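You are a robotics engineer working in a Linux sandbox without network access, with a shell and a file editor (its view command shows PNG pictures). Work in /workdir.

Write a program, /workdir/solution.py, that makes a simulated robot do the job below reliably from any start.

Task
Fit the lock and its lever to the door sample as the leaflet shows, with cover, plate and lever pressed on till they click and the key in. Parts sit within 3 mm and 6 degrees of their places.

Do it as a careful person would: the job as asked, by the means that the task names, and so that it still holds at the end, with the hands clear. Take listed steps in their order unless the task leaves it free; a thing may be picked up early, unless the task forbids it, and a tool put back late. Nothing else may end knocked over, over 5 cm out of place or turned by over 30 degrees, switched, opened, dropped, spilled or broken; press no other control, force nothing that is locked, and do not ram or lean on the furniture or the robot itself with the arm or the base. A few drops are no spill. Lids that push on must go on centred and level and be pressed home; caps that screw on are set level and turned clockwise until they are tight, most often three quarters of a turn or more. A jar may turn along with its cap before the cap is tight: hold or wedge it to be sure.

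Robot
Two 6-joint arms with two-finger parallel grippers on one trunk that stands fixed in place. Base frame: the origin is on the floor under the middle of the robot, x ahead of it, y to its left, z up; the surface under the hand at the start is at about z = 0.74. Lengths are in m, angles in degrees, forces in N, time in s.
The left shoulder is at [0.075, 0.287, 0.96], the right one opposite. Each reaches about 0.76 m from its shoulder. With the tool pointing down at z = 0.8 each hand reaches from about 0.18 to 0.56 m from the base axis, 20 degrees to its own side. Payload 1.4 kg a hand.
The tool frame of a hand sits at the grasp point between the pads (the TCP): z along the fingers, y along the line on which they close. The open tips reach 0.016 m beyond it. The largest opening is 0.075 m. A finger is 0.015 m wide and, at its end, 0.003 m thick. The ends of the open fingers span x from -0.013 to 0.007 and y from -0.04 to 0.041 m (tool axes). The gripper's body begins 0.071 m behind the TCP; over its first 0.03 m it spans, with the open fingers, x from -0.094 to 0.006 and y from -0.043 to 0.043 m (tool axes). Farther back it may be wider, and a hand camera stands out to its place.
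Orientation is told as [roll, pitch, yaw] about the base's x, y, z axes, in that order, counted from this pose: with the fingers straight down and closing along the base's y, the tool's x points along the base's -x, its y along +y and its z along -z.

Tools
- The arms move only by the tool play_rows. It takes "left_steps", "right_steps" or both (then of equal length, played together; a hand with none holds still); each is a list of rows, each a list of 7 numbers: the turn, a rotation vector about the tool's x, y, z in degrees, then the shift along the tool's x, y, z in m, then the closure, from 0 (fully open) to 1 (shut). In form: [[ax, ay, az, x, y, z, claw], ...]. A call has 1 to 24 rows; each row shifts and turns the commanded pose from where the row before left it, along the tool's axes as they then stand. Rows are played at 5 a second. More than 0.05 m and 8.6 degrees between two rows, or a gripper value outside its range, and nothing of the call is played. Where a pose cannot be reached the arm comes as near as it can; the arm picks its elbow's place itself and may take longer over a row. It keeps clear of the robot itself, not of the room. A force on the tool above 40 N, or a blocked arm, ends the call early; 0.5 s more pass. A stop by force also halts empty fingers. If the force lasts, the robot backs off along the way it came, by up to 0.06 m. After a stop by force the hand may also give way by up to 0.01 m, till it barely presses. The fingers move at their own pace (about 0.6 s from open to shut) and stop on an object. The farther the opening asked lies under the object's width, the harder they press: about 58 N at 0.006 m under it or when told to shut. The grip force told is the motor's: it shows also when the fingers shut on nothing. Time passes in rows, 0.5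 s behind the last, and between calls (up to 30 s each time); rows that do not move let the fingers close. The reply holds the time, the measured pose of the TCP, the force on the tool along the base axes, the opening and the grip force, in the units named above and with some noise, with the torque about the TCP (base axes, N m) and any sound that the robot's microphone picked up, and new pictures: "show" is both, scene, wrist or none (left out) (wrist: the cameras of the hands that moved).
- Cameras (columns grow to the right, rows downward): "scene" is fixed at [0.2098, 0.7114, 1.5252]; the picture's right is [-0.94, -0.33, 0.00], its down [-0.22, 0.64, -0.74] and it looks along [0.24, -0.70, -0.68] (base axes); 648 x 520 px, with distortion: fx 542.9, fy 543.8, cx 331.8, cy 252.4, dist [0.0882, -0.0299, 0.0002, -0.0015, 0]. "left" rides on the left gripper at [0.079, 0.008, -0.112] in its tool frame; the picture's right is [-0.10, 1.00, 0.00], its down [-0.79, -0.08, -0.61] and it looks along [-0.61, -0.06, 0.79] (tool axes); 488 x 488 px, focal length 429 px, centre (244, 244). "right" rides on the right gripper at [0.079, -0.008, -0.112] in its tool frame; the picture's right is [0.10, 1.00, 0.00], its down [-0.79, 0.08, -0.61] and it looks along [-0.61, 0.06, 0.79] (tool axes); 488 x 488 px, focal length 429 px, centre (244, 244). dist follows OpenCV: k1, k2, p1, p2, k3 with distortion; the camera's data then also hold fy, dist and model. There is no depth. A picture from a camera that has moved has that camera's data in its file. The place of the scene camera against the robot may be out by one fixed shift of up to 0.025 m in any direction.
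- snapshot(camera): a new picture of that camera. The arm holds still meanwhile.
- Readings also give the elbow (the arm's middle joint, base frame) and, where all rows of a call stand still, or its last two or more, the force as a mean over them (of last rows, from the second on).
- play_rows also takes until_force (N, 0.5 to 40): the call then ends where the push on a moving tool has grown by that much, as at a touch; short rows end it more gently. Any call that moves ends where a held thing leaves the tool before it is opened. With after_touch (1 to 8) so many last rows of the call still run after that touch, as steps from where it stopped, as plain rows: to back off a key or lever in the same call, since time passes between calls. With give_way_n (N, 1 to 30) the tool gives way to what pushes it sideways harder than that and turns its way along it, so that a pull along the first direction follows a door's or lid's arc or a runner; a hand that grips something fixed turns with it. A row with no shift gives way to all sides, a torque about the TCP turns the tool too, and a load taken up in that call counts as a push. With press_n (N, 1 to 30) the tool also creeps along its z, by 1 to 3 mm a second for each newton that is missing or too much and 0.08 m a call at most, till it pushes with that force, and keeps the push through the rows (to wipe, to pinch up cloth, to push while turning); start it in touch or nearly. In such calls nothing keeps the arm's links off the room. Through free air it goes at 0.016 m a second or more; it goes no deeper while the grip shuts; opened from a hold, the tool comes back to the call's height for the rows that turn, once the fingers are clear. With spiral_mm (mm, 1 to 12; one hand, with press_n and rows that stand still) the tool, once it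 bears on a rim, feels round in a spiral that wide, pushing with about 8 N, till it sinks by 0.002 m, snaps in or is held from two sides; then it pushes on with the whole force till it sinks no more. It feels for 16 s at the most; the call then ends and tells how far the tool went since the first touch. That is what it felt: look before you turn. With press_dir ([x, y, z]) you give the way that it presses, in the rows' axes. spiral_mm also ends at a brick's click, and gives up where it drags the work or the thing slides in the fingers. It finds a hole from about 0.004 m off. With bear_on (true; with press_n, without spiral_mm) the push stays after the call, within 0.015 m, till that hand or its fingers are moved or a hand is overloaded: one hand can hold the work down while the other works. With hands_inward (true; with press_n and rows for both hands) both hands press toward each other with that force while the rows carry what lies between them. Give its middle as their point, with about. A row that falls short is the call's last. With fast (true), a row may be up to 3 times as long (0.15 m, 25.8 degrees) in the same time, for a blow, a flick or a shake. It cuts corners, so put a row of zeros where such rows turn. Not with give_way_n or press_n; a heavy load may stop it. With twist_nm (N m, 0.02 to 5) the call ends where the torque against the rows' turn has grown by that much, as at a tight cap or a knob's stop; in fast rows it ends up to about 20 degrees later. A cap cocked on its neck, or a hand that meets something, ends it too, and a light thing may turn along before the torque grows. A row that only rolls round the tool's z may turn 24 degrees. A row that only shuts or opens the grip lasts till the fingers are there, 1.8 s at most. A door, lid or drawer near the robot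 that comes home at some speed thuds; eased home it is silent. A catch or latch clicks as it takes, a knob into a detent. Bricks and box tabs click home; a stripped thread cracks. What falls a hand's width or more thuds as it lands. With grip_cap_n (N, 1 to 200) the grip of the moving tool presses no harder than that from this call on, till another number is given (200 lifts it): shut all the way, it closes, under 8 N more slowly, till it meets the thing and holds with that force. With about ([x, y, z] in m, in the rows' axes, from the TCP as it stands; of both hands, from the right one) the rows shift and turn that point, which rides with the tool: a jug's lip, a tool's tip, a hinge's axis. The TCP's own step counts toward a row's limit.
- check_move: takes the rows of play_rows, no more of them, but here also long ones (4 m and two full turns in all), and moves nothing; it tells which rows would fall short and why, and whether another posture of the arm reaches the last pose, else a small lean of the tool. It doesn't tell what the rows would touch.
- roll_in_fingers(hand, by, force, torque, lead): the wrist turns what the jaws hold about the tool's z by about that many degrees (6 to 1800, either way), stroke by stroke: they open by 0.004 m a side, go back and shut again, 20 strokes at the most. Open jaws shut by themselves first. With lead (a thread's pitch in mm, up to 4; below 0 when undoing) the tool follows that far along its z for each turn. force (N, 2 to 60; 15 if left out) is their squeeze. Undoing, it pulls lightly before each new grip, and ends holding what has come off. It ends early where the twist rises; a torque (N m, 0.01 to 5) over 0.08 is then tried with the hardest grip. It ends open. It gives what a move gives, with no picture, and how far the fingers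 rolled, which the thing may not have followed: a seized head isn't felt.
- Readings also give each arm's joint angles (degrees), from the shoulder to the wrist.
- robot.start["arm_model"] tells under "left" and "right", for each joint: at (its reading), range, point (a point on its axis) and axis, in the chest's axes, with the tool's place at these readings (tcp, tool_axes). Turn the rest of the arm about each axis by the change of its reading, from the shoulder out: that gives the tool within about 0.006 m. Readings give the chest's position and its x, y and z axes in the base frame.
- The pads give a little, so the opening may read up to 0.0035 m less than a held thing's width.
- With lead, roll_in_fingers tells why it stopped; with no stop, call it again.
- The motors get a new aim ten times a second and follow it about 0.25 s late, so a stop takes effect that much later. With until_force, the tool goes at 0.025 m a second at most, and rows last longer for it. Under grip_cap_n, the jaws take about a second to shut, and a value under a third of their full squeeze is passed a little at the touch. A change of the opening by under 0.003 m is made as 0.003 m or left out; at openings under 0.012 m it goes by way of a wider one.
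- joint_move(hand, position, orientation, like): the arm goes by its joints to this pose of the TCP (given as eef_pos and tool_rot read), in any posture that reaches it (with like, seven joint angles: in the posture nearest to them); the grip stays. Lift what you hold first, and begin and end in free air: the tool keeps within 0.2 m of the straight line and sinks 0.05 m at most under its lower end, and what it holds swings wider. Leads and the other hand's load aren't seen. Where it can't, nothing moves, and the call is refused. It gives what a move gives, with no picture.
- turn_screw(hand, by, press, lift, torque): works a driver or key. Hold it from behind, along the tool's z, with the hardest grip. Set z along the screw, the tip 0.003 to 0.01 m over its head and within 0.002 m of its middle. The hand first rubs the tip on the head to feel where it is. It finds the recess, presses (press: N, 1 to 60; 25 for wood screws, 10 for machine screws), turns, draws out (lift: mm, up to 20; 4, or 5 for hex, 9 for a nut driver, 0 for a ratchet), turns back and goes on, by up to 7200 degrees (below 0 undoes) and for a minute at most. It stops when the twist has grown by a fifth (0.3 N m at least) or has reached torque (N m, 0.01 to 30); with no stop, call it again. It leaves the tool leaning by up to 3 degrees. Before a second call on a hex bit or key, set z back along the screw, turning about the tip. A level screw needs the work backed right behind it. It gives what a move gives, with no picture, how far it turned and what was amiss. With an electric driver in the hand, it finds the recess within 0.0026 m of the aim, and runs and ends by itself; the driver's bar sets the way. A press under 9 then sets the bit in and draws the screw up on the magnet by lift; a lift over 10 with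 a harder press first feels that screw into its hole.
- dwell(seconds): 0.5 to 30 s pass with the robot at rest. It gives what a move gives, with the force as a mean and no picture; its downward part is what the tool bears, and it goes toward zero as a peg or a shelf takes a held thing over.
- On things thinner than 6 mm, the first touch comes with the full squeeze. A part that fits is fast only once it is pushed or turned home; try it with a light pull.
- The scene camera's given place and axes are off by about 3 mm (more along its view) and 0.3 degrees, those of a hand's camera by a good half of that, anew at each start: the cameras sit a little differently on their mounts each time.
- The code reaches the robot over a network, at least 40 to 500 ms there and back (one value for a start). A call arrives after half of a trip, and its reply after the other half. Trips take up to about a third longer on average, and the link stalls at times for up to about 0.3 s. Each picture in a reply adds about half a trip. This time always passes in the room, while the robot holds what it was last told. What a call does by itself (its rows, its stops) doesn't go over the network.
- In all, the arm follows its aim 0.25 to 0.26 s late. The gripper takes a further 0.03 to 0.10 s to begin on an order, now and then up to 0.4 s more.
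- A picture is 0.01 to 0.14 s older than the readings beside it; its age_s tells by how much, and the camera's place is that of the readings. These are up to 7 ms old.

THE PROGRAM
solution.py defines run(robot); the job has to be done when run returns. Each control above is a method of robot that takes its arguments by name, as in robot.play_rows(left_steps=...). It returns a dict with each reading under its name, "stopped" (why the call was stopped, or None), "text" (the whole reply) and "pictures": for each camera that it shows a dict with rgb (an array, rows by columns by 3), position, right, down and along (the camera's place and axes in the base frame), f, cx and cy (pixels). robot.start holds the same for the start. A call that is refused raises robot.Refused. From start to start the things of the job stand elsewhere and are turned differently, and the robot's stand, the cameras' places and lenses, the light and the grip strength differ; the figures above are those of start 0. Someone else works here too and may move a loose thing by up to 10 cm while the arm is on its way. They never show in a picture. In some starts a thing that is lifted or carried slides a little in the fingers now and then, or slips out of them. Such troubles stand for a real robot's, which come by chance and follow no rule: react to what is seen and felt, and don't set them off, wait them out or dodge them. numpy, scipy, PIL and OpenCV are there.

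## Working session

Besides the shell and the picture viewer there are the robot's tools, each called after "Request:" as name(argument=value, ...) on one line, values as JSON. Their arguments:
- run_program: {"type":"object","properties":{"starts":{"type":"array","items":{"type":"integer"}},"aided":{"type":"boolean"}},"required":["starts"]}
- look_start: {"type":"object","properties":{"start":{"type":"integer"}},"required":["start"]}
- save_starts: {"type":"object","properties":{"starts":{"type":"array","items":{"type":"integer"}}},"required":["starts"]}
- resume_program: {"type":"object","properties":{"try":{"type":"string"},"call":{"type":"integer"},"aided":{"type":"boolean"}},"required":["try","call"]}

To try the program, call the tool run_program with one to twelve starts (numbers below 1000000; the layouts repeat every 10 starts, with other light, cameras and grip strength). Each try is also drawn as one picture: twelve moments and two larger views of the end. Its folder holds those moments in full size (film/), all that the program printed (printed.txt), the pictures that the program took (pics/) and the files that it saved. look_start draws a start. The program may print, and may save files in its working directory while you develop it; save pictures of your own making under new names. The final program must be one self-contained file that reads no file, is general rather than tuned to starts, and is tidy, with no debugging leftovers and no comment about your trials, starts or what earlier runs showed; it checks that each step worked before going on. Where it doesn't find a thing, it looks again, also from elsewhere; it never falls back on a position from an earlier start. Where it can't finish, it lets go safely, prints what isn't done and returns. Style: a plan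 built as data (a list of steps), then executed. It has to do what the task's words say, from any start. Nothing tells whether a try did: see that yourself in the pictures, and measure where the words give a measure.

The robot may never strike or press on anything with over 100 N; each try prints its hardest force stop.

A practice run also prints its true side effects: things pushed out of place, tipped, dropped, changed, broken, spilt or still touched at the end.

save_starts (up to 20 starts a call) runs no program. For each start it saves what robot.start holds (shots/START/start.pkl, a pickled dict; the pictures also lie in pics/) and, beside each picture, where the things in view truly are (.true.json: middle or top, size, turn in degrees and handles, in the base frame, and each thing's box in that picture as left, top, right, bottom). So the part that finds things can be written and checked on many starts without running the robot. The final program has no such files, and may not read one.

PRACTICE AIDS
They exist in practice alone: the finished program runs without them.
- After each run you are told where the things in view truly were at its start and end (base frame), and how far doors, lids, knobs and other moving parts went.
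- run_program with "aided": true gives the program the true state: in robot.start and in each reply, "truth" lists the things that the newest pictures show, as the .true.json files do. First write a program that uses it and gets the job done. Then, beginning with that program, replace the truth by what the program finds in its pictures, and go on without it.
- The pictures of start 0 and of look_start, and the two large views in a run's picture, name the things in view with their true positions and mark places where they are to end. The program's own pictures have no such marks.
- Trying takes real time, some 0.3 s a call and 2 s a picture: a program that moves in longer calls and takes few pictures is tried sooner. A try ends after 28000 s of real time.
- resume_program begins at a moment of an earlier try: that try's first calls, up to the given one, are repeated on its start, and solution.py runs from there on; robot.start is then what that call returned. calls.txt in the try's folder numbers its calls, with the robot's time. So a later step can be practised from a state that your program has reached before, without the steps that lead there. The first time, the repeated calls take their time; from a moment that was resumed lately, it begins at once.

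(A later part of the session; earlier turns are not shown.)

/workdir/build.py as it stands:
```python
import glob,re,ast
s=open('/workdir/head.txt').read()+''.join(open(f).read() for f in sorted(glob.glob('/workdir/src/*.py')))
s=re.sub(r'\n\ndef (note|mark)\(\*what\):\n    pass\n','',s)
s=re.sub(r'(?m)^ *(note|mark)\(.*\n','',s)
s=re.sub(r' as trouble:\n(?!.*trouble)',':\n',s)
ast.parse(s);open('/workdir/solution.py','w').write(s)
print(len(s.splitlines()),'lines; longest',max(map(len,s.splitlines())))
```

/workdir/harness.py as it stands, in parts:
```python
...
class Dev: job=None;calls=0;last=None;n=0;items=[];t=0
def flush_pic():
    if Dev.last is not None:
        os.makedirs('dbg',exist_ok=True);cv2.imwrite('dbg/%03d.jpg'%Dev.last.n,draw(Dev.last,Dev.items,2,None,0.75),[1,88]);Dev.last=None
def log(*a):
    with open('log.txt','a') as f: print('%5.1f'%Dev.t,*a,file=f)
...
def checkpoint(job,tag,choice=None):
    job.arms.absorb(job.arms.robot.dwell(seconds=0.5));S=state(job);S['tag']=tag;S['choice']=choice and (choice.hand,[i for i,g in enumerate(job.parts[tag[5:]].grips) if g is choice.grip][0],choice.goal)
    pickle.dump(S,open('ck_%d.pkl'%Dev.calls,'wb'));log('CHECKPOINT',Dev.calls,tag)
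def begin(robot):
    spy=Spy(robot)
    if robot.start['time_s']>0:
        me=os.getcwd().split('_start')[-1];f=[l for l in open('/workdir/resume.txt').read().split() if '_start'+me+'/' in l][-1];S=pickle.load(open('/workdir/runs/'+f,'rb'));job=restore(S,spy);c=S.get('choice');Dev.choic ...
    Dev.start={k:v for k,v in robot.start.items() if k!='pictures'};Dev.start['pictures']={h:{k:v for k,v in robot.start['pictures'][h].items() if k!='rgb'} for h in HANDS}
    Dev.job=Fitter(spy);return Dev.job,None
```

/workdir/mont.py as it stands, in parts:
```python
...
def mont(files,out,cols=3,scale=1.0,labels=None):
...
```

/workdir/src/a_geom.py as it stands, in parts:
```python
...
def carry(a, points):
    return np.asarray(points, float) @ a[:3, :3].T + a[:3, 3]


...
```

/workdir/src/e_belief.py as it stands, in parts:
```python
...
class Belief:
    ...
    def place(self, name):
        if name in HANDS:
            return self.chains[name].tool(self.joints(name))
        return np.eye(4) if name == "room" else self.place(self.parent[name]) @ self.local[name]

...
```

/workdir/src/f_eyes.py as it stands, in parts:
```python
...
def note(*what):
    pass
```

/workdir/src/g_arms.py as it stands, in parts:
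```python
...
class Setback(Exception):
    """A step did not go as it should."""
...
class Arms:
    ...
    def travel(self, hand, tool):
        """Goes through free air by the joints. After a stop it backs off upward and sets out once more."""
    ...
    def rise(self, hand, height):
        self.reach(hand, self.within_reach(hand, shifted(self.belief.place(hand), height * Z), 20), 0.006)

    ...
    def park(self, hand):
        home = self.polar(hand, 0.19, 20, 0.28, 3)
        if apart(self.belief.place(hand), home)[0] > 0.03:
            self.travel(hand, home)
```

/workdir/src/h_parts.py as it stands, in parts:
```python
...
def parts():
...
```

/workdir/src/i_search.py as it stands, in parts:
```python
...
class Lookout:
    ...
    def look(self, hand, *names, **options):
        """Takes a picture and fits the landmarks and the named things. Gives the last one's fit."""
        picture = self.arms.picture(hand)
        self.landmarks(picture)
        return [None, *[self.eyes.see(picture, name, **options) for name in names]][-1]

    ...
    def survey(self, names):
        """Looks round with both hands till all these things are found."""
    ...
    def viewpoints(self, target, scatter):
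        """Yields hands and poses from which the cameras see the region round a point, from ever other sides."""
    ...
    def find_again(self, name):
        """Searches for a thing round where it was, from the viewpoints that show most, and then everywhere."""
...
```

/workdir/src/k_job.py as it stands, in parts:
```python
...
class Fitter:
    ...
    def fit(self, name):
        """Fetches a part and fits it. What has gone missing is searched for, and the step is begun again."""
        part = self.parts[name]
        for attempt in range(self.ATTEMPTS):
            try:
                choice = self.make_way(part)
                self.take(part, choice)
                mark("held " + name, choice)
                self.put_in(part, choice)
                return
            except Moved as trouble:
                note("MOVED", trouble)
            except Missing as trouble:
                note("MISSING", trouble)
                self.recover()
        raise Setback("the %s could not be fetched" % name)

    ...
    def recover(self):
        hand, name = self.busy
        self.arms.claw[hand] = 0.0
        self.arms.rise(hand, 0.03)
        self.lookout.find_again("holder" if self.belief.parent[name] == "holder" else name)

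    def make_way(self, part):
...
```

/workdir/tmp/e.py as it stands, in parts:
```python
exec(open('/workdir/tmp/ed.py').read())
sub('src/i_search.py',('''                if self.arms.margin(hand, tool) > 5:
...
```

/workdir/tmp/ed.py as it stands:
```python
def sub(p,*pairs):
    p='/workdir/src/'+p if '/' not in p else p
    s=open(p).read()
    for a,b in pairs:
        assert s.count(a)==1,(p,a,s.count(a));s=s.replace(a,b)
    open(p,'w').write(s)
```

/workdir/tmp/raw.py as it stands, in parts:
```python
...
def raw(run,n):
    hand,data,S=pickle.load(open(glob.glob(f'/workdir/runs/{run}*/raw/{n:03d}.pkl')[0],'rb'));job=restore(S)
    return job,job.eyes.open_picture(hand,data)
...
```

```bash
cd /workdir && cat harness.py dev.py tmp/drop.py tmp/sol_stat.py tmp/sol_dev.py tmp/sum.sh tmp/raw.py tmp/par.py tmp/p4.py; cat solution.py; nproc
```

```text
# development harness: logging, annotated pictures, checkpoints
import os
np.set_printoptions(precision=2,suppress=True,linewidth=250)
class Dev: job=None;calls=0;last=None;n=0;items=[];t=0
def flush_pic():
    if Dev.last is not None:
        os.makedirs('dbg',exist_ok=True);cv2.imwrite('dbg/%03d.jpg'%Dev.last.n,draw(Dev.last,Dev.items,2,None,0.75),[1,88]);Dev.last=None
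def log(*a):
    with open('log.txt','a') as f: print('%5.1f'%Dev.t,*a,file=f)
def note(*w):
    if isinstance(w[0],Picture):
        p,name,fit,s=w;E=Dev.job.eyes
        if Dev.last is not p: flush_pic();Dev.last=p;Dev.items=[]
        if fit.count:
            Dev.items.append((E.shapes.get(name) or E.kinds[name].shape,fit.place,E.blockers(p,name)))
            d=six_of(inv(E.belief.between(p.camera,name)[0])@fit.place)*np.r_[[1e3]*3,[57.3]*3] if s>=0 else ''
            log('  pic',p.n,p.hand[0],name,fit,'s%.0f'%s,np.round(d,1) if s>=0 else 'NEW')
    else: log(*[np.round(x*np.r_[[1e3]*3,[57.3]*3],1) if isinstance(x,np.ndarray) and x.shape==(6,) else np.round(x,1) if isinstance(x,np.ndarray) else x for x in w])
class Spy:
    def __init__(s,robot): s.r=robot;s.start=robot.start;s.Refused=robot.Refused
    def __getattr__(s,k):
        def call(**kw):
            r=getattr(s.r,k)(**kw);Dev.calls+=1;Dev.t=r.get('time_s',Dev.t)
            extra=[l for l in r['text'].split('\n') if not l.startswith(('stops so far','time_s','left_','right_','chest','left joints','right joints'))]
            opts={a:b for a,b in kw.items() if not a.endswith('_steps') and a not in('camera','press_dir')}
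            if k!='snapshot' and (extra or opts or r['stopped']):
                h='left' if 'left_steps' in kw or kw.get('hand')=='left' else 'right'
                log('CALL',Dev.calls,k,opts,'F',r.get(h+'_force'),' | '.join(extra)[:400])
            if k=='snapshot':
                Dev.n+=1;os.makedirs('raw',exist_ok=True)
            return r
        return call
_open=Eyes.open_picture
def _op(self,hand,data):
    p=_open(self,hand,data);p.n=Dev.n
    if Dev.last is not None: flush_pic()
    Dev.last=p;Dev.items=[]
    pickle.dump((hand,data,state(Dev.job)),open('raw/%03d.pkl'%p.n,'wb'))
    return p
Eyes.open_picture=_op
def state(job):
    b=dict(job.belief.__dict__);b.pop('chains')
    plain=lambda o:{k:v for k,v in o.__dict__.items() if k not in('eyes','arms','lookout','belief','parts','robot','chains','kinds','shapes','reply','planner')}
    return dict(b=b,shapes={k:(v.__dict__) for k,v in job.eyes.shapes.items()} if False else list(job.eyes.shapes),e=plain(job.eyes),a=plain(job.arms),l=plain(job.lookout),j=plain(job),start=Dev.start,calls=Dev.calls,n=Dev.n)
def restore(S,robot=None):
    class R: start=S['start']
    job=Fitter(R);job.belief.__dict__.update(S['b']);job.eyes.__dict__.update(S['e']);job.arms.__dict__.update(S['a']);job.lookout.__dict__.update(S['l']);job.__dict__.update(S['j'])
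    if 'platform' not in S['shapes']: job.belief.put('platform','room',np.eye(4),spread(0,0));job.arms.aim={h:job.belief.q[h].copy() for h in HANDS}
    for k in [k for k in S['shapes'] if k!='platform2']: job.eyes.shapes[k]=job.eyes.kinds[k].shape if k in job.eyes.kinds else globals()[k+'_shape']()
    for k in job.eyes.shapes:
        if k in job.parts and job.belief.parent[k] not in('table','holder'): job.eyes.shapes[k]=job.eyes.shapes[k].unshaded()
    Dev.start=S['start'];Dev.job=job
    if robot: job.arms.robot=robot;job.arms.absorb(robot.start);Dev.calls=S['calls'];Dev.n=S['n']
    return job
def mark(tag,choice=None): checkpoint(Dev.job,tag,choice)
def checkpoint(job,tag,choice=None):
    job.arms.absorb(job.arms.robot.dwell(seconds=0.5));S=state(job);S['tag']=tag;S['choice']=choice and (choice.hand,[i for i,g in enumerate(job.parts[tag[5:]].grips) if g is choice.grip][0],choice.goal)
    pickle.dump(S,open('ck_%d.pkl'%Dev.calls,'wb'));log('CHECKPOINT',Dev.calls,tag)
def begin(robot):
    spy=Spy(robot)
    if robot.start['time_s']>0:
        me=os.getcwd().split('_start')[-1];f=[l for l in open('/workdir/resume.txt').read().split() if '_start'+me+'/' in l][-1];S=pickle.load(open('/workdir/runs/'+f,'rb'));job=restore(S,spy);c=S.get('choice');Dev.choice=c and Choice(0,c[0],job.parts[S['tag'][5:]].grips[c[1]],c[2]);return job,S['tag']
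    Dev.start={k:v for k,v in robot.start.items() if k!='pictures'};Dev.start['pictures']={h:{k:v for k,v in robot.start['pictures'][h].items() if k!='rgb'} for h in HANDS}
    Dev.job=Fitter(spy);return Dev.job,None
import glob,pickle,sys,json,time
for _f in sorted(glob.glob('/workdir/src/*.py')): exec(compile(open(_f).read(),_f,'exec'))
sys.path.insert(0,'/workdir');import mont
np.set_printoptions(precision=2,suppress=True,linewidth=200)
def draw(pic,items,k=2,crop=None,gamma=1.0):
    im=cv2.resize((((pic.rgb[:,:,::-1]/255.)**gamma)*255).astype('u1'),None,fx=k,fy=k,interpolation=cv2.INTER_CUBIC);U=[]
    for it in items:
        P,u,n,sh=pic.project(it[0],it[1],it[2] if len(it)>2 else ())
        if not len(u): continue
        o,s=pic.crossings(u,n,sh,3);g=(s*np.exp(-.5*(o/.7)**2)).max(1);U.append(u)
        for a,gg in zip(u,g): cv2.circle(im,tuple(((a+.5)*k*8-4).astype(int)),8,(0,255,0) if gg>.4 else (0,0,255),-1,cv2.LINE_AA,3)
    if crop:
        c=((U[0].min(0)+U[0].max(0))/2*k).astype(int) if U else np.array([244*k,200*k]);x0=np.clip(c[0]-crop[0]//2,0,488*k-crop[0]);y0=np.clip(c[1]-crop[1]//2,0,488*k-crop[1])
        return im[y0:y0+crop[1],x0:x0+crop[0]]
    return im
def truth(s):
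    d={}
    for ss in (s%10,s%10+10):
      for c in ['scene','left','right']:
        for t in json.load(open(f'/workdir/shots/{ss}/pics/000_{c}.true.json'))['things']: d[t['name']]=t
    return d

# dev hook: lets go of a held part at a given row of its next travel
Dev.drop={}
_follow=Arms.follow
def follow(A,hand,path,*a,**k):
    name=A.held[hand]
    if name in Dev.drop and len(path)>8 and sys._getframe(1).f_code.co_name=='travel':
        row=min(Dev.drop.pop(name),len(path)-3);send=A.robot.play_rows;aims=[]
        class R:
            def __getattr__(s,k): return getattr(robot,k)
            def play_rows(s,**kw):
                rows=[list(r) for r in kw[hand+'_steps']]
                for r in rows[row-1:]: r[6]=max(0,1-(A.width[hand]+.03)/.075)
                r=send(**{hand+'_steps':rows});r['stopped']='the thing left the tool';log('DROP',name,row);return r
        robot=A.robot;A.robot=R()
        try: return _follow(A,hand,path[:row+1],*a,**k)
        finally: A.robot=robot
    return _follow(A,hand,path,*a,**k)
Arms.follow=follow
exec(open('/workdir/dev.py').read());exec(open('/workdir/harness.py').read())
exec(open('/workdir/tmp/sol_views.py').read().split('\n',1)[1].split('def run')[0])
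class Stop(Exception): pass
_rec=Fitter.recover
def recover(job):
    hand,name=job.busy;A=job.arms;B=job.belief
    if not getattr(Dev,'slip',0): return _rec(job)
    P=B.between('table',name)[0];log('SLIP',name,'at',(P[:3,3]*1000).round(),'lowest',(carry(P,job.eyes.shapes[name].cloud)[:,2].min()*1000).round(),'from',(Dev.origin*1000).round(),'opening',job.eyes.opening[hand])
    checkpoint(job,'slip '+name);A.claw[hand]=0;A.rise(hand,.03);job.eyes.shapes.pop(name)
    for d,tool in views_of(job,hand,np.r_[P[:2,3],.76],6,(.25,.33)):
        try: A.travel(hand,tool)
        except Setback as e: log(e);continue
        job.lookout.look(hand);log('view',Dev.n,d*10)
    raise Stop()
Fitter.recover=recover
_take=Fitter.take
def take(job,part,choice):
    Dev.origin=job.belief.between('table',part.name)[0][:3,3];_take(job,part,choice)
Fitter.take=take
_note=note
def note(*w):
    if w[0]=='MISSING' and 'slipped' in str(w[1]): Dev.slip=1
    _note(*w)
def run(robot):
  job,tag=begin(robot);A=job.arms;B=job.belief
  try:
   job.survey("holder","lock","cylinder","plate","cover");checkpoint(job,'survey')
   for name in job.parts:
    job.fit(name);checkpoint(job,name)
   for h in HANDS: A.park(h)
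   log('DONE')
  except (Setback,Stop) as e: log('SETBACK',e)
  finally: flush_pic()
exec(open('/workdir/dev.py').read());exec(open('/workdir/harness.py').read())
def run(robot):
  job,tag=begin(robot);A=job.arms;B=job.belief
  names=list(job.parts)
  try:
   if tag is None:
    job.survey("holder","lock","cylinder","plate","cover");checkpoint(job,'survey');tag='survey'
   if tag.startswith('held'):
    tag=tag[5:];job.put_in(job.parts[tag],Dev.choice);checkpoint(job,tag)
   for name in names[(names.index(tag)+1 if tag in names else 0):]:
    job.fit(name);checkpoint(job,name)
   for h in HANDS: A.park(h)
   log('DONE')
  except Setback as e: log('SETBACK',e)
  finally: flush_pic()
#!/bin/bash
for d in /workdir/runs/$1_start*; do echo "== $(basename $d) $(grep -E 'CHECKPOINT' $d/log.txt | grep -v held | awk '{printf "%s:%d ", substr($4,1,3), $1}')"; grep -E "MISSING|MOVED|SETBACK|AGAIN|SLIP|left the|blocked|thud|DONE|FOUND|PLAN|excess [1-9]" $d/log.txt | sed 's/  */ /g; s/; the commanded.*//; s/play_rows {} //' | cut -c1-${3:-170} | head -${2:-12}; done
exec(open('/workdir/dev.py').read());exec(open('/workdir/harness.py').read())
Eyes.open_picture=_open
def note(*w): pass
def raw(run,n):
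    hand,data,S=pickle.load(open(glob.glob(f'/workdir/runs/{run}*/raw/{n:03d}.pkl')[0],'rb'));job=restore(S)
    return job,job.eyes.open_picture(hand,data)
def zoom(pic,c,w,h,k,gamma=.8):
    im=((pic.rgb[:,:,::-1]/255.)**gamma*255).astype('u1');x0=int(np.clip(c[0]-w//2,0,488-w));y0=int(np.clip(c[1]-h//2,0,488-h))
    return cv2.resize(im[y0:y0+h,x0:x0+w],None,fx=k,fy=k,interpolation=cv2.INTER_CUBIC)
exec(open('/workdir/tmp/raw.py').read())
def get_views(run,ns,name,doubt=spread(1.5,2)):
    V=[]
    for n in ns:
        job,p=raw(run,n);job.lookout.landmarks(p);ex,cov=job.belief.expect(p.camera,name)
        V.append([p,ex,cov+doubt,job.eyes.blockers(p,name),ex])
    return V
def score(shape,V,update=False):
    tot=0;n=0
    for v in V:
        f=refine(v[0],shape,v[4],v[1],np.linalg.inv(v[2]),v[3],3.)
        if update:
            g=fit_near(v[0],shape,v[1],v[2],v[3],6)
            if g.quality>f.quality: f=g
            v[4]=f.place
        tot+=f.quality;n+=1
    return tot/n
def tune(build,P,V,steps=(1,.5,.25,.12),keys=None):
    for st in steps:
        best=score(build(**P),V,True);best=score(build(**P),V)
        for k in keys or P:
            for sg in (1,-1):
                while True:
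                    Q=dict(P);Q[k]=round(Q[k]+sg*st,2);s=score(build(**Q),V)
                    if s>best+1e-4: best,P=s,Q
                    else: break
        print(st,'%.3f'%best,P,flush=True)
    return P
def show(shape,V,w=600,k=2,cols=4,scale=.8):
    mont.mont([draw(v[0],[(shape,v[4],v[3])],k,(w,w),.8) for v in V],'tmp/m.png',cols,scale)
exec(open('/workdir/tmp/par.py').read())
# rest
V=[]
def views(run,ns,name):
    V=[]
    for n in ns:
        job,p=raw(run,n);job.lookout.landmarks(p);ex,cov=job.belief.expect(p.camera,name)
        job.eyes.shapes.pop('rest',None);V.append([p,ex,cov+spread((3,3,.5),(.3,.3,1.5)),job.eyes.blockers(p,name),ex])
    return V
def rest(x0,x1,y0,y1,zb,r0,r1,w,ya,yb,yc):
    s=Shape();s.box((x0,y0,-31),(x1,y1,zb),step=5)
    for y in (ya,yb,yc): s.box((r0,y-w,zb),(r1,y+w,-7.2),step=3,without=('-z',))
    return s
V=views('040_start65',(29,30,31,32),'rest')+views('040_start67',(),'rest')
for d in ('039_start55','039_start53','038_start45','039_start58'):
    for f in sorted(glob.glob('runs/%s/raw/*.pkl'%d))[18:]:
        hand,data,S=pickle.load(open(f,'rb'))
        if hand=='left' and S['b']['parent']['lock']=='door':
            v=views(d,[int(f[-7:-4])],'rest')[0];n=len(v[0].project(rest(-47,25,-120,60,-23,-40,18,6,-105,-30,45),v[1],v[3])[0])
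            if n>120: V.append(v);print(d,f[-7:-4],n)
V=V[:12];pickle.dump([(v[1],) for v in V],open('tmp/x.pkl','wb'))
P=dict(x0=-47,x1=25,y0=-120,y1=60,zb=-23,r0=-40,r1=18,w=6,ya=-105,yb=-30,yc=45)
show(rest(**P),V[:8],700,2,4,.65)
exec(open('/workdir/dev.py').read());exec(open('/workdir/harness.py').read());exec(open('/workdir/tmp/drop.py').read())
JOBS={60:'cover key cylinder',61:'plate lever cylinder',62:'rose cylinder lock',63:'spindle cover lock',64:'lever plate lock',65:'key cylinder lock',66:'spindle cylinder plate',67:'rose cover lock'}
SHOW={60:'cover key cylinder',61:'plate lever',62:'rose',63:'spindle'}
def show(job,part,hand):
    A=job.arms;B=job.belief;other=HANDS[hand=='left'];r=np.random.default_rng(0);mount=B.local[other+' camera'];local=B.local[part.name]
    low=job.eyes.shapes[part.name].low[2]*Z;best=None
    for _ in range(4000):
        P=pose((r.uniform(.32,.42),r.uniform(-.08,.08),.97),Rotation.random(random_state=r).as_matrix());tool=P@pose(-low)@inv(local)
        m=A.margin(hand,tool)
        if m>8 and P[1,2]*(1 if hand=='left' else -1)>.8 and A.admits(hand,tool,.03) and (best is None or m>best[0]): best=m,tool
    A.travel(hand,best[1]);P=B.place(part.name)@pose(low);found=[]
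    for _ in range(20000):
        d=unit(r.normal(size=3))
        if d@P[:3,2]>-.45: continue
        z=-d;x=unit(np.cross(z,r.normal(size=3)));tool=pose(P[:3,3]+d*.19,np.c_[x,np.cross(z,x),z]@turn(X,-10))@inv(mount)
        if A.margin(other,tool)>6: found.append((d,tool))
    chosen=[]
    while len(chosen)<3 and found:
        d,tool=found.pop(int(np.argmin([max([d@c for c,_ in chosen]+[d@P[:3,2]]) for d,_ in found])))
        if A.admits(other,tool,.02) and A.room(A.bodies(other,A.chains[other].joints(tool),.075,None),A.other_arm(other))>.02: chosen.append((d,tool))
    for d,tool in chosen:
        try: A.travel(other,tool);job.lookout.look(other);log('under',part.name,Dev.n)
        except Setback as e: log(e)
    A.park(other)
def run(robot):
  job,tag=begin(robot);A=job.arms;B=job.belief;me=int(os.getcwd().split('_start')[-1])
  job.survey("holder","lock","cylinder","plate","cover")
  for name in JOBS[me].split():
    try:
      part=job.parts[name];c=job.make_way(part);job.take(part,c);hand=c.hand;start=B.place(hand)
      if name in SHOW.get(me,''): show(job,part,hand);A.travel(hand,start)
      Dev.drop[name]=5+me%4
      try: A.travel(hand,job.lock_tool(hand,-12,5,25,3,3) if name=='lock' else job.over_seat(part,c.goal@part.entry,part.standoff+.012))
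      except Missing: pass
      P=B.place(name);shape=job.eyes.shapes.pop(name);mid=carry(P,part.middle);log('SLIP',name,(mid*1000).round(),'low',(carry(P,shape.cloud)[:,2].min()*1000).round()-740)
      A.claw[hand]=0;A.rise(hand,.03);checkpoint(job,'slip '+name)
      for h,tool in islice(job.lookout.viewpoints(np.r_[mid[:2],.76],.05),4):
        A.park(HANDS[h=='left']);A.travel(h,tool);job.lookout.look(h);log('view',name,Dev.n)
    except Setback as e:
      log('SETBACK',e)
      if any(A.held.values()): break
  flush_pic()
2
```

```bash
cd /workdir && cp solution.py tmp/sol_drop.py && python build.py && grep -n "note\|mark(" solution.py | head; python -c "
import solution; print('ok')"
```

```text
okTraceback (most recent call last):
  File "/workdir/build.py", line 6, in <module>
    ast.parse(s);open('/workdir/solution.py','w').write(s)
    ~~~~~~~~~^^^
    return compile(source, filename, mode, flags,
                   _feature_version=feature_version, optimize=optimize)
  File "<unknown>", line 1717
    except Missing:
    ^^^^^^
IndentationError: expected an indented block after 'except' statement on line 1716
```

```bash
cd /workdir && python - <<'E'
exec(open('tmp/ed.py').read())
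sub('src/k_job.py',('''                note("MOVED", trouble)
''','''                note("MOVED", trouble)
                continue
'''),('''        self.lookout.find_again("holder" if self.belief.parent[name] == "holder" else name)
''','''        name = "holder" if self.belief.parent[name] == "holder" else name
        if name not in self.eyes.kinds:
            raise Setback("the %s is lost" % name)
        self.lookout.find_again(name)
'''))
E
python build.py && grep -n "note(\|mark(" solution.py | head; python -c "
import solution; print('ok')"
```

```text
2068 lines; longest 140
ok
```

Request:
run_program(starts=[68,69,70,71])

```text
start 68: the program ran to its end; ended at 528 s after 324 calls; force stops 0; side effects: none; picture: runs/041_start68/film.png
truly, at the start (base frame, m): mortise lock middle [0.615, 0.307, 0.771], turned -64.0 degrees; lock cylinder middle [0.403, -0.002, 0.774], turned -40.0 degrees; square spindle middle [0.405, -0.216, 0.791], turned -98.0 degrees; handle rose middle [0.473, -0.24, 0.769], turned -98.0 degrees; door key middle [0.387, -0.35, 0.772], turned -98.0 degrees; rose cover middle [0.47, 0.435, 0.745], turned 52.0 degrees; keyhole plate middle [0.403, 0.068, 0.744], turned -110.0 degrees; door lever middle [0.503, -0.366, 0.798], turned -98.0 degrees; drain grate middle [0.481, 0.535, 0.76], turned -90.0 degrees; grate rest middle [0.481, 0.535, 0.749], turned -90.0 degrees; fittings holder middle [0.435, -0.296, 0.768], turned -98.0 degrees; drain frame middle [0.485, 0.665, 0.76], turned -90.0 degrees; dip tube middle [0.585, 0.532, 0.761], turned -90.0 degrees; trap cup middle [0.592, 0.615, 0.772], turned -90.0 degrees; lock rest middle [0.624, 0.311, 0.752], turned -64.0 degrees
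truly, at the end (base frame, m): mortise lock middle [0.559, -0.005, 0.786], turned -90.0 degrees; lock cylinder middle [0.58, -0.055, 0.786], turned -90.0 degrees; square spindle middle [0.58, 0.025, 0.798], turned 180.0 degrees; handle rose middle [0.58, 0.025, 0.806], turned -90.0 degrees; door key middle [0.579, -0.047, 0.822], turned -90.0 degrees; rose cover middle [0.58, 0.025, 0.812], turned 8.0 degrees; keyhole plate middle [0.58, -0.055, 0.812], turned -90.0 degrees; door lever middle [0.636, 0.025, 0.846], turned -90.0 degrees; fittings holder middle [0.435, -0.295, 0.768], turned -98.0 degrees; drain grate middle [0.481, 0.535, 0.76], turned -90.0 degrees; grate rest middle [0.481, 0.535, 0.749], turned -90.0 degrees
The lock and its lever are fitted and the key is in.

start 69: the program ran to its end; ended at 546 s after 292 calls; force stops 0; side effects: none; picture: runs/041_start69/film.png
truly, at the start (base frame, m): mortise lock middle [0.617, 0.296, 0.771], turned -73.0 degrees; lock cylinder middle [0.466, -0.273, 0.774], turned 47.0 degrees; square spindle middle [0.42, -0.342, 0.791], turned -94.0 degrees; handle rose middle [0.489, -0.361, 0.769], turned -94.0 degrees; door key middle [0.411, -0.476, 0.772], turned -94.0 degrees; rose cover middle [0.346, 0.144, 0.745], turned -120.0 degrees; keyhole plate middle [0.362, 0.005, 0.744], turned -51.0 degrees; door lever middle [0.527, -0.484, 0.798], turned -94.0 degrees; fittings holder middle [0.455, -0.419, 0.768], turned -94.0 degrees
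truly, at the end (base frame, m): mortise lock middle [0.509, -0.055, 0.786], turned -90.0 degrees; lock cylinder middle [0.529, -0.105, 0.786], turned -90.0 degrees; door key middle [0.53, -0.097, 0.822], turned -90.0 degrees; rose cover middle [0.53, -0.025, 0.812], turned -166.0 degrees; keyhole plate middle [0.53, -0.105, 0.812], turned -90.0 degrees; door lever middle [0.586, -0.025, 0.846], turned -90.0 degrees; fittings holder middle [0.455, -0.419, 0.768], turned -94.0 degrees; drain grate middle [0.431, 0.485, 0.76], turned -90.0 degrees; grate rest middle [0.431, 0.485, 0.749], turned -90.0 degrees; dip tube middle [0.535, 0.482, 0.761], turned -90.0 degrees
The lock and its lever are fitted and the key is in.

start 70: the program ran to its end; ended at 531 s after 293 calls; force stops 0; side effects: none; picture: runs/041_start70/film.png
truly, at the start (base frame, m): mortise lock middle [0.563, 0.301, 0.771], turned -96.0 degrees; lock cylinder middle [0.272, -0.304, 0.774], turned 177.0 degrees; square spindle middle [0.561, -0.26, 0.791], turned -92.0 degrees; handle rose middle [0.631, -0.277, 0.769], turned -92.0 degrees; door key middle [0.558, -0.395, 0.772], turned -92.0 degrees; rose cover middle [0.426, 0.176, 0.745], turned -34.0 degrees; keyhole plate middle [0.38, 0.015, 0.744], turned 170.0 degrees; door lever middle [0.674, -0.398, 0.798], turned -92.0 degrees; drain grate middle [0.431, 0.485, 0.76], turned -90.0 degrees; grate rest middle [0.431, 0.485, 0.749], turned -90.0 degrees; drain frame middle [0.435, 0.615, 0.76], turned -90.0 degrees; dip tube middle [0.535, 0.482, 0.761], turned -90.0 degrees; trap cup middle [0.542, 0.565, 0.772], turned -90.0 degrees; lock rest middle [0.573, 0.3, 0.752], turned -96.0 degrees; lip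 seal middle [0.425, 0.737, 0.746], turned -90.0 degrees; hair sieve middle [0.542, 0.647, 0.746], turned -90.0 degrees
truly, at the end (base frame, m): mortise lock middle [0.51, -0.055, 0.786], turned -90.0 degrees; lock cylinder middle [0.53, -0.105, 0.786], turned -90.0 degrees; square spindle middle [0.53, -0.025, 0.798], turned -90.0 degrees; door key middle [0.531, -0.097, 0.822], turned -90.0 degrees; rose cover middle [0.53, -0.025, 0.812], turned -79.0 degrees; keyhole plate middle [0.53, -0.105, 0.812], turned -90.0 degrees; door lever middle [0.586, -0.025, 0.846], turned -90.0 degrees; drain grate middle [0.431, 0.485, 0.76], turned -90.0 degrees; grate rest middle [0.431, 0.485, 0.749], turned -90.0 degrees; dip tube middle [0.535, 0.482, 0.761], turned -90.0 degrees; drain frame middle [0.435, 0.615, 0.76], turned -90.0 degrees; lock rest middle [0.577, 0.3, 0.752], turned -95.0 degrees
The lock and its lever are fitted and the key is in.

start 71: the program ran to its end; ended at 699 s after 352 calls; force stops 0; side effects: none; picture: runs/041_start71/film.png
truly, at the start (base frame, m): mortise lock middle [0.623, 0.282, 0.771], turned -62.0 degrees; lock cylinder middle [0.251, -0.301, 0.774], turned -180.0 degrees; square spindle middle [0.43, -0.367, 0.791], turned -65.0 degrees; handle rose middle [0.5, -0.352, 0.769], turned -65.0 degrees; door key middle [0.487, -0.49, 0.772], turned -65.0 degrees; rose cover middle [0.338, -0.005, 0.745], turned 15.0 degrees; keyhole plate middle [0.376, 0.243, 0.744], turned 157.0 degrees; door lever middle [0.593, -0.441, 0.798], turned -65.0 degrees; fittings holder middle [0.498, -0.419, 0.768], turned -65.0 degrees
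truly, at the end (base frame, m): mortise lock middle [0.51, -0.055, 0.786], turned -90.0 degrees; lock cylinder middle [0.53, -0.105, 0.786], turned -90.0 degrees; door key middle [0.53, -0.097, 0.822], turned -90.0 degrees; rose cover middle [0.53, -0.025, 0.812], turned -14.0 degrees; keyhole plate middle [0.53, -0.105, 0.812], turned -90.0 degrees; door lever middle [0.586, -0.025, 0.846], turned -90.0 degrees; drain grate middle [0.431, 0.485, 0.76], turned -90.0 degrees; grate rest middle [0.431, 0.485, 0.749], turned -90.0 degrees; fittings holder middle [0.498, -0.419, 0.768], turned -65.0 degrees; dip tube middle [0.535, 0.482, 0.761], turned -90.0 degrees; drain frame middle [0.435, 0.615, 0.76], turned -90.0 degrees
The lock and its lever are fitted and the key is in.
```

```bash
cd /workdir && cp solution.py tmp/fallback1.py && cat > tmp/q.py <<'E'
exec(open('/workdir/tmp/raw.py').read())
C=[('040_start60',38),('040_start60',49),('040_start61',16),('040_start61',17),('040_start62',33),('040_start62',48),('040_start63',14),('040_start63',30),('040_start65',14),('040_start66',14),('040_start67',11),('040_start65',29)]
mont.mont([raw(r,n)[1].rgb[:,:,::-1] for r,n in C],'tmp/m.png',4,1.)
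E
python tmp/q.py; cat mont.py; grep -h -E "SLIP" runs/040_start6*/log.txt | cut -c1-100
```

```text
import sys,cv2,numpy as np
def mont(files,out,cols=3,scale=1.0,labels=None):
    ims=[cv2.imread(f) if isinstance(f,str) else f for f in files]
    ims=[cv2.resize(i,None,fx=scale,fy=scale,interpolation=cv2.INTER_CUBIC if scale>1 else cv2.INTER_AREA) for i in ims]
    h=max(i.shape[0] for i in ims);w=max(i.shape[1] for i in ims)
    rows=(len(ims)+cols-1)//cols
    M=np.zeros((rows*h,cols*w,3),np.uint8)
    for k,i in enumerate(ims):
        M[k//cols*h:k//cols*h+i.shape[0],k%cols*w:k%cols*w+i.shape[1]]=i
        t=labels[k] if labels else (files[k][-24:] if isinstance(files[k],str) else str(k))
        cv2.putText(M,t,(k%cols*w+3,k//cols*h+14),0,0.45,(0,255,255),1)
    cv2.imwrite(out,M)
if __name__=='__main__':
    mont(sys.argv[4:],sys.argv[1],int(sys.argv[2]),float(sys.argv[3]))
218.8 SLIP cover [444. 139. 848.] low 98.0
330.7 SLIP key [ 533. -361.  919.] low 123.0
424.6 SLIP cylinder [ 299. -282.  830.] low 58.0
147.3 SLIP lever [ 609. -345.  898.] low 116.0
195.9 SLIP cylinder [ 318. -270.  841.] low 69.0
254.4 SLIP rose [ 517. -213.  877.] low 118.0
299.7 SLIP cylinder [ 682. -483.  904.] low 132.0
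347.6 SLIP lock [487.  64. 873.] low 121.0
140.7 SLIP spindle [507. -82. 904.] low 119.0
204.9 SLIP cover [518. 116. 864.] low 114.0
271.6 SLIP lock [572. 149. 876.] low 119.0
123.4 SLIP plate [384. 214. 858.] low 109.0
203.8 SLIP lock [547. 157. 877.] low 121.0
107.0 SLIP key [ 558. -394.  886.] low 91.0
152.8 SLIP cylinder [ 401. -363.  849.] low 77.0
208.0 SLIP lock [678. 224. 958.] low 205.0
120.8 SLIP spindle [ 399. -290.  895.] low 111.0
194.2 SLIP cylinder [ 544. -251.  879.] low 107.0
252.9 SLIP plate [465. -57. 845.] low 92.0
 96.8 SLIP rose [ 519. -121.  909.] low 151.0
163.6 SLIP cover [497. -76. 932.] low 183.0
229.5 SLIP lock [ 600.  238. 1014.] low 254.0
```

View /workdir/tmp/m.png

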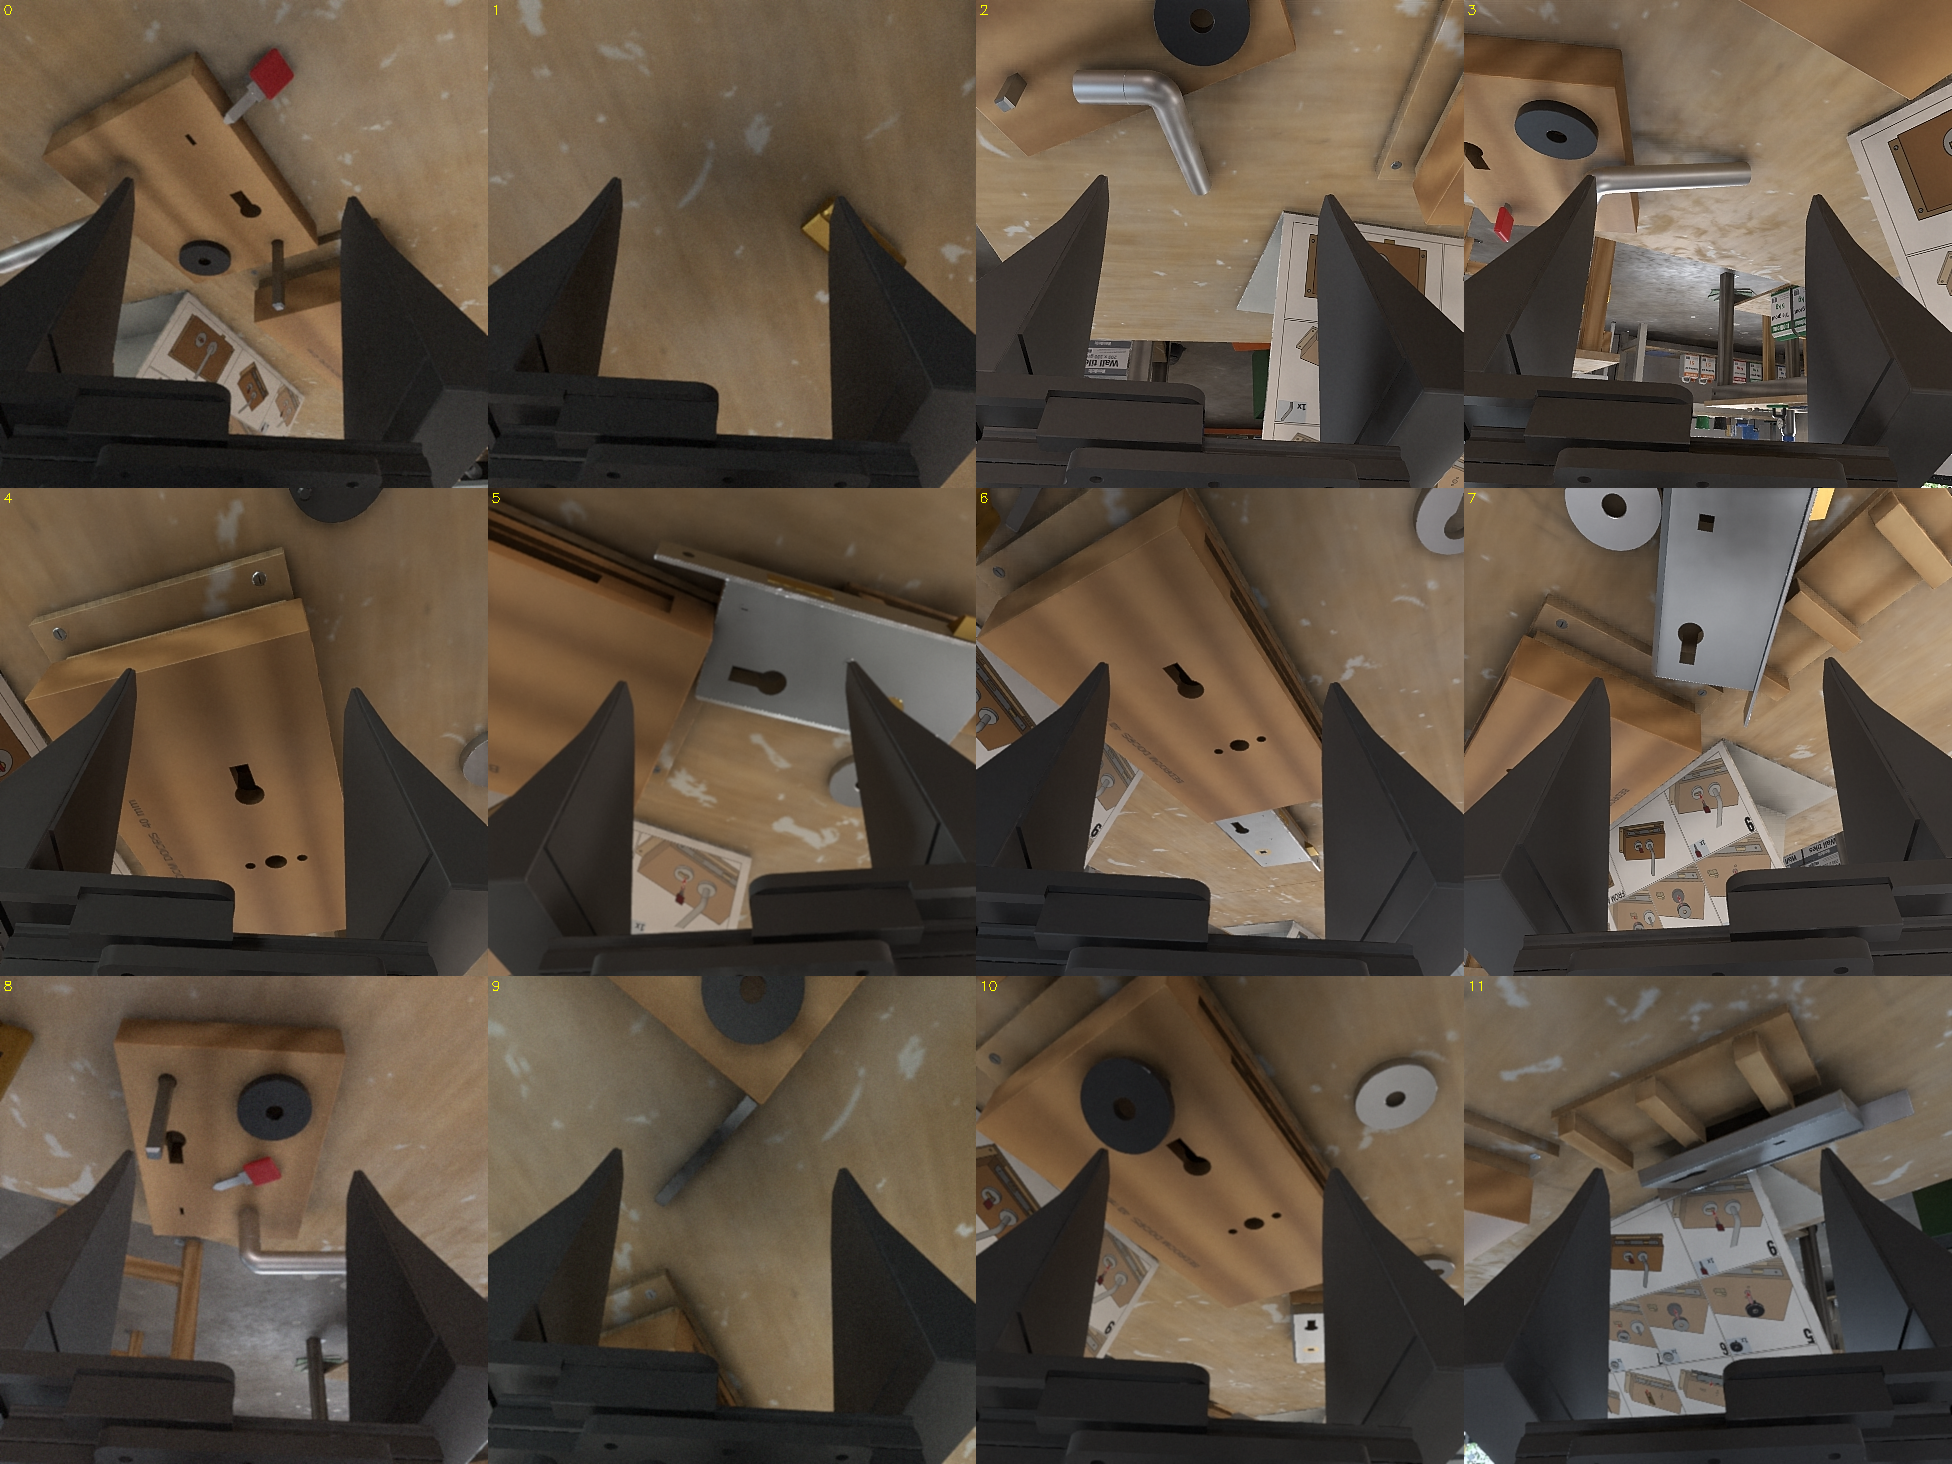

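```bash
cd /workdir && grep -h -E "left the" runs/0{30,37,38,40}_start*/log.txt | cut -c1-420; sed -n 1,60p runs/040_start64/log.txt | grep -v "pic\|settle" | cut -c1-200 | head -20; ls runs/040_start64 runs/040_start64/film | head -40
```

```text
360.8 CALL 215 play_rows {} F [-0.9, -1.7, 0.9] heard: thud | stopped in row 8 (right hand): the held thing left the tool; the commanded pose is now the measured one
399.1 CALL 243 play_rows {} F [-0.8, 0.1, -1.7] heard: thud | stopped in row 18 (right hand): the held thing left the tool; the commanded pose is now the measured one
638.7 CALL 357 play_rows {} F [1.6, -1.2, -0.9] stopped in row 4 (right hand): the held thing left the tool; the commanded pose is now the measured one
638.7 SETBACK the right hand was stopped on its way: stopped in row 4 (right hand): the held thing left the tool; the commanded pose is now the measured one
191.9 CALL 76 play_rows {} F [0.1, -0.1, -1.4] stopped in row 6 (right hand): the held thing left the tool; the commanded pose is now the measured one
185.1 CALL 73 play_rows {} F [-1.6, -0.9, -3.0] stopped in row 5 (right hand): the held thing left the tool; the commanded pose is now the measured one
 97.2 CALL 35 play_rows {} F [0.8, -0.1, -0.1] stopped in row 14 (right hand): the held thing left the tool; the commanded pose is now the measured one
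 73.0 TAKE lever right 13.699155761484526 [ 6.4  0.  -7.7] 0.019
 93.3 closed 18.2 19.0
 97.2 CALL 35 play_rows {} F [0.8, -0.1, -0.1] stopped in row 14 (right hand): the held thing left the tool; the commanded pose is now the measured one
 97.2 SETBACK the lever slipped out of the fingers
 97.2 TAKE plate right 15.650127928065212 [ 2.   7.4 -6.4] 0.054
118.6 closed 52.5 54.0
120.4 in hand [ 0.1  0.2 -0.7  1.  -0.1  0.9]
123.4 DROP plate 5
123.4 SLIP plate [384. 214. 858.] low 109.0
126.9 CALL 51 dwell {'seconds': 0.5} F [-0.2, 0.0, -0.8] 
126.9 CHECKPOINT 51 slip plate
144.2 view plate 17
152.6 view plate 18
158.6 view plate 19
172.5 view plate 20
172.5 TAKE lock left 22.01135512173684 [ 9.5  0.7 -3.1] 0.020510080373786942
198.3 closed 19.8 20.51008037378694
200.9 in hand [-0.4 -0.7 -1.  -4.6 -0.1 -0.7]
203.8 DROP lock 5
runs/040_start64:
calls.txt
ck_51.pkl
ck_84.pkl
dbg
film
film.png
log.txt
pics
printed.txt
raw
solution.py

runs/040_start64/film:
00_0s.png
01_35s.png
02_51s.png
03_73s.png
04_84s.png
05_104s.png
06_119s.png
07_143s.png
08_164s.png
09_193s.png
10_216s.png
11_245s.png
```

```bash
cd /workdir && cat > tmp/sol_stat.py <<'E'
exec(open('/workdir/dev.py').read());exec(open('/workdir/harness.py').read())
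class Stop(Exception): pass
_rec=Fitter.recover
def recover(job):
    hand,name=job.busy;A=job.arms;B=job.belief
    if not getattr(Dev,'slip',0): return _rec(job)
    P=B.place(name);shape=job.eyes.shapes.pop(name);mid=carry(P,job.parts[name].middle)
    log('SLIP',name,(mid*1000).round(),'low',(carry(P,shape.cloud)[:,2].min()*1000).round()-740,'from',(Dev.origin*1000).round(),'opening',job.eyes.opening[hand])
    job.lookout.look(hand);log('at once',Dev.n);checkpoint(job,'slip '+name);A.claw[hand]=0;A.rise(hand,.03)
    for h,tool in islice(job.lookout.viewpoints(np.r_[mid[:2],.76],.04),4):
        A.park(HANDS[h=='left']);A.travel(h,tool);job.lookout.look(h);log('view',name,Dev.n)
    raise Stop()
Fitter.recover=recover
_take=Fitter.take
def take(job,part,choice):
    Dev.origin=carry(job.belief.place(part.name),part.middle);_take(job,part,choice)
Fitter.take=take
_note=note
def note(*w):
    if w[0]=='MISSING' and 'slipped' in str(w[1]): Dev.slip=1
    _note(*w)
def run(robot):
  job,tag=begin(robot);A=job.arms;B=job.belief
  try:
   job.survey("holder","lock","cylinder","plate","cover");checkpoint(job,'survey')
   for name in job.parts:
    job.fit(name);checkpoint(job,name)
   for h in HANDS: A.park(h)
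   log('DONE')
  except (Setback,Stop) as e: log('SETBACK',e)
  finally: flush_pic()
E
cp tmp/sol_stat.py solution.py
```

```text
(no output)
```

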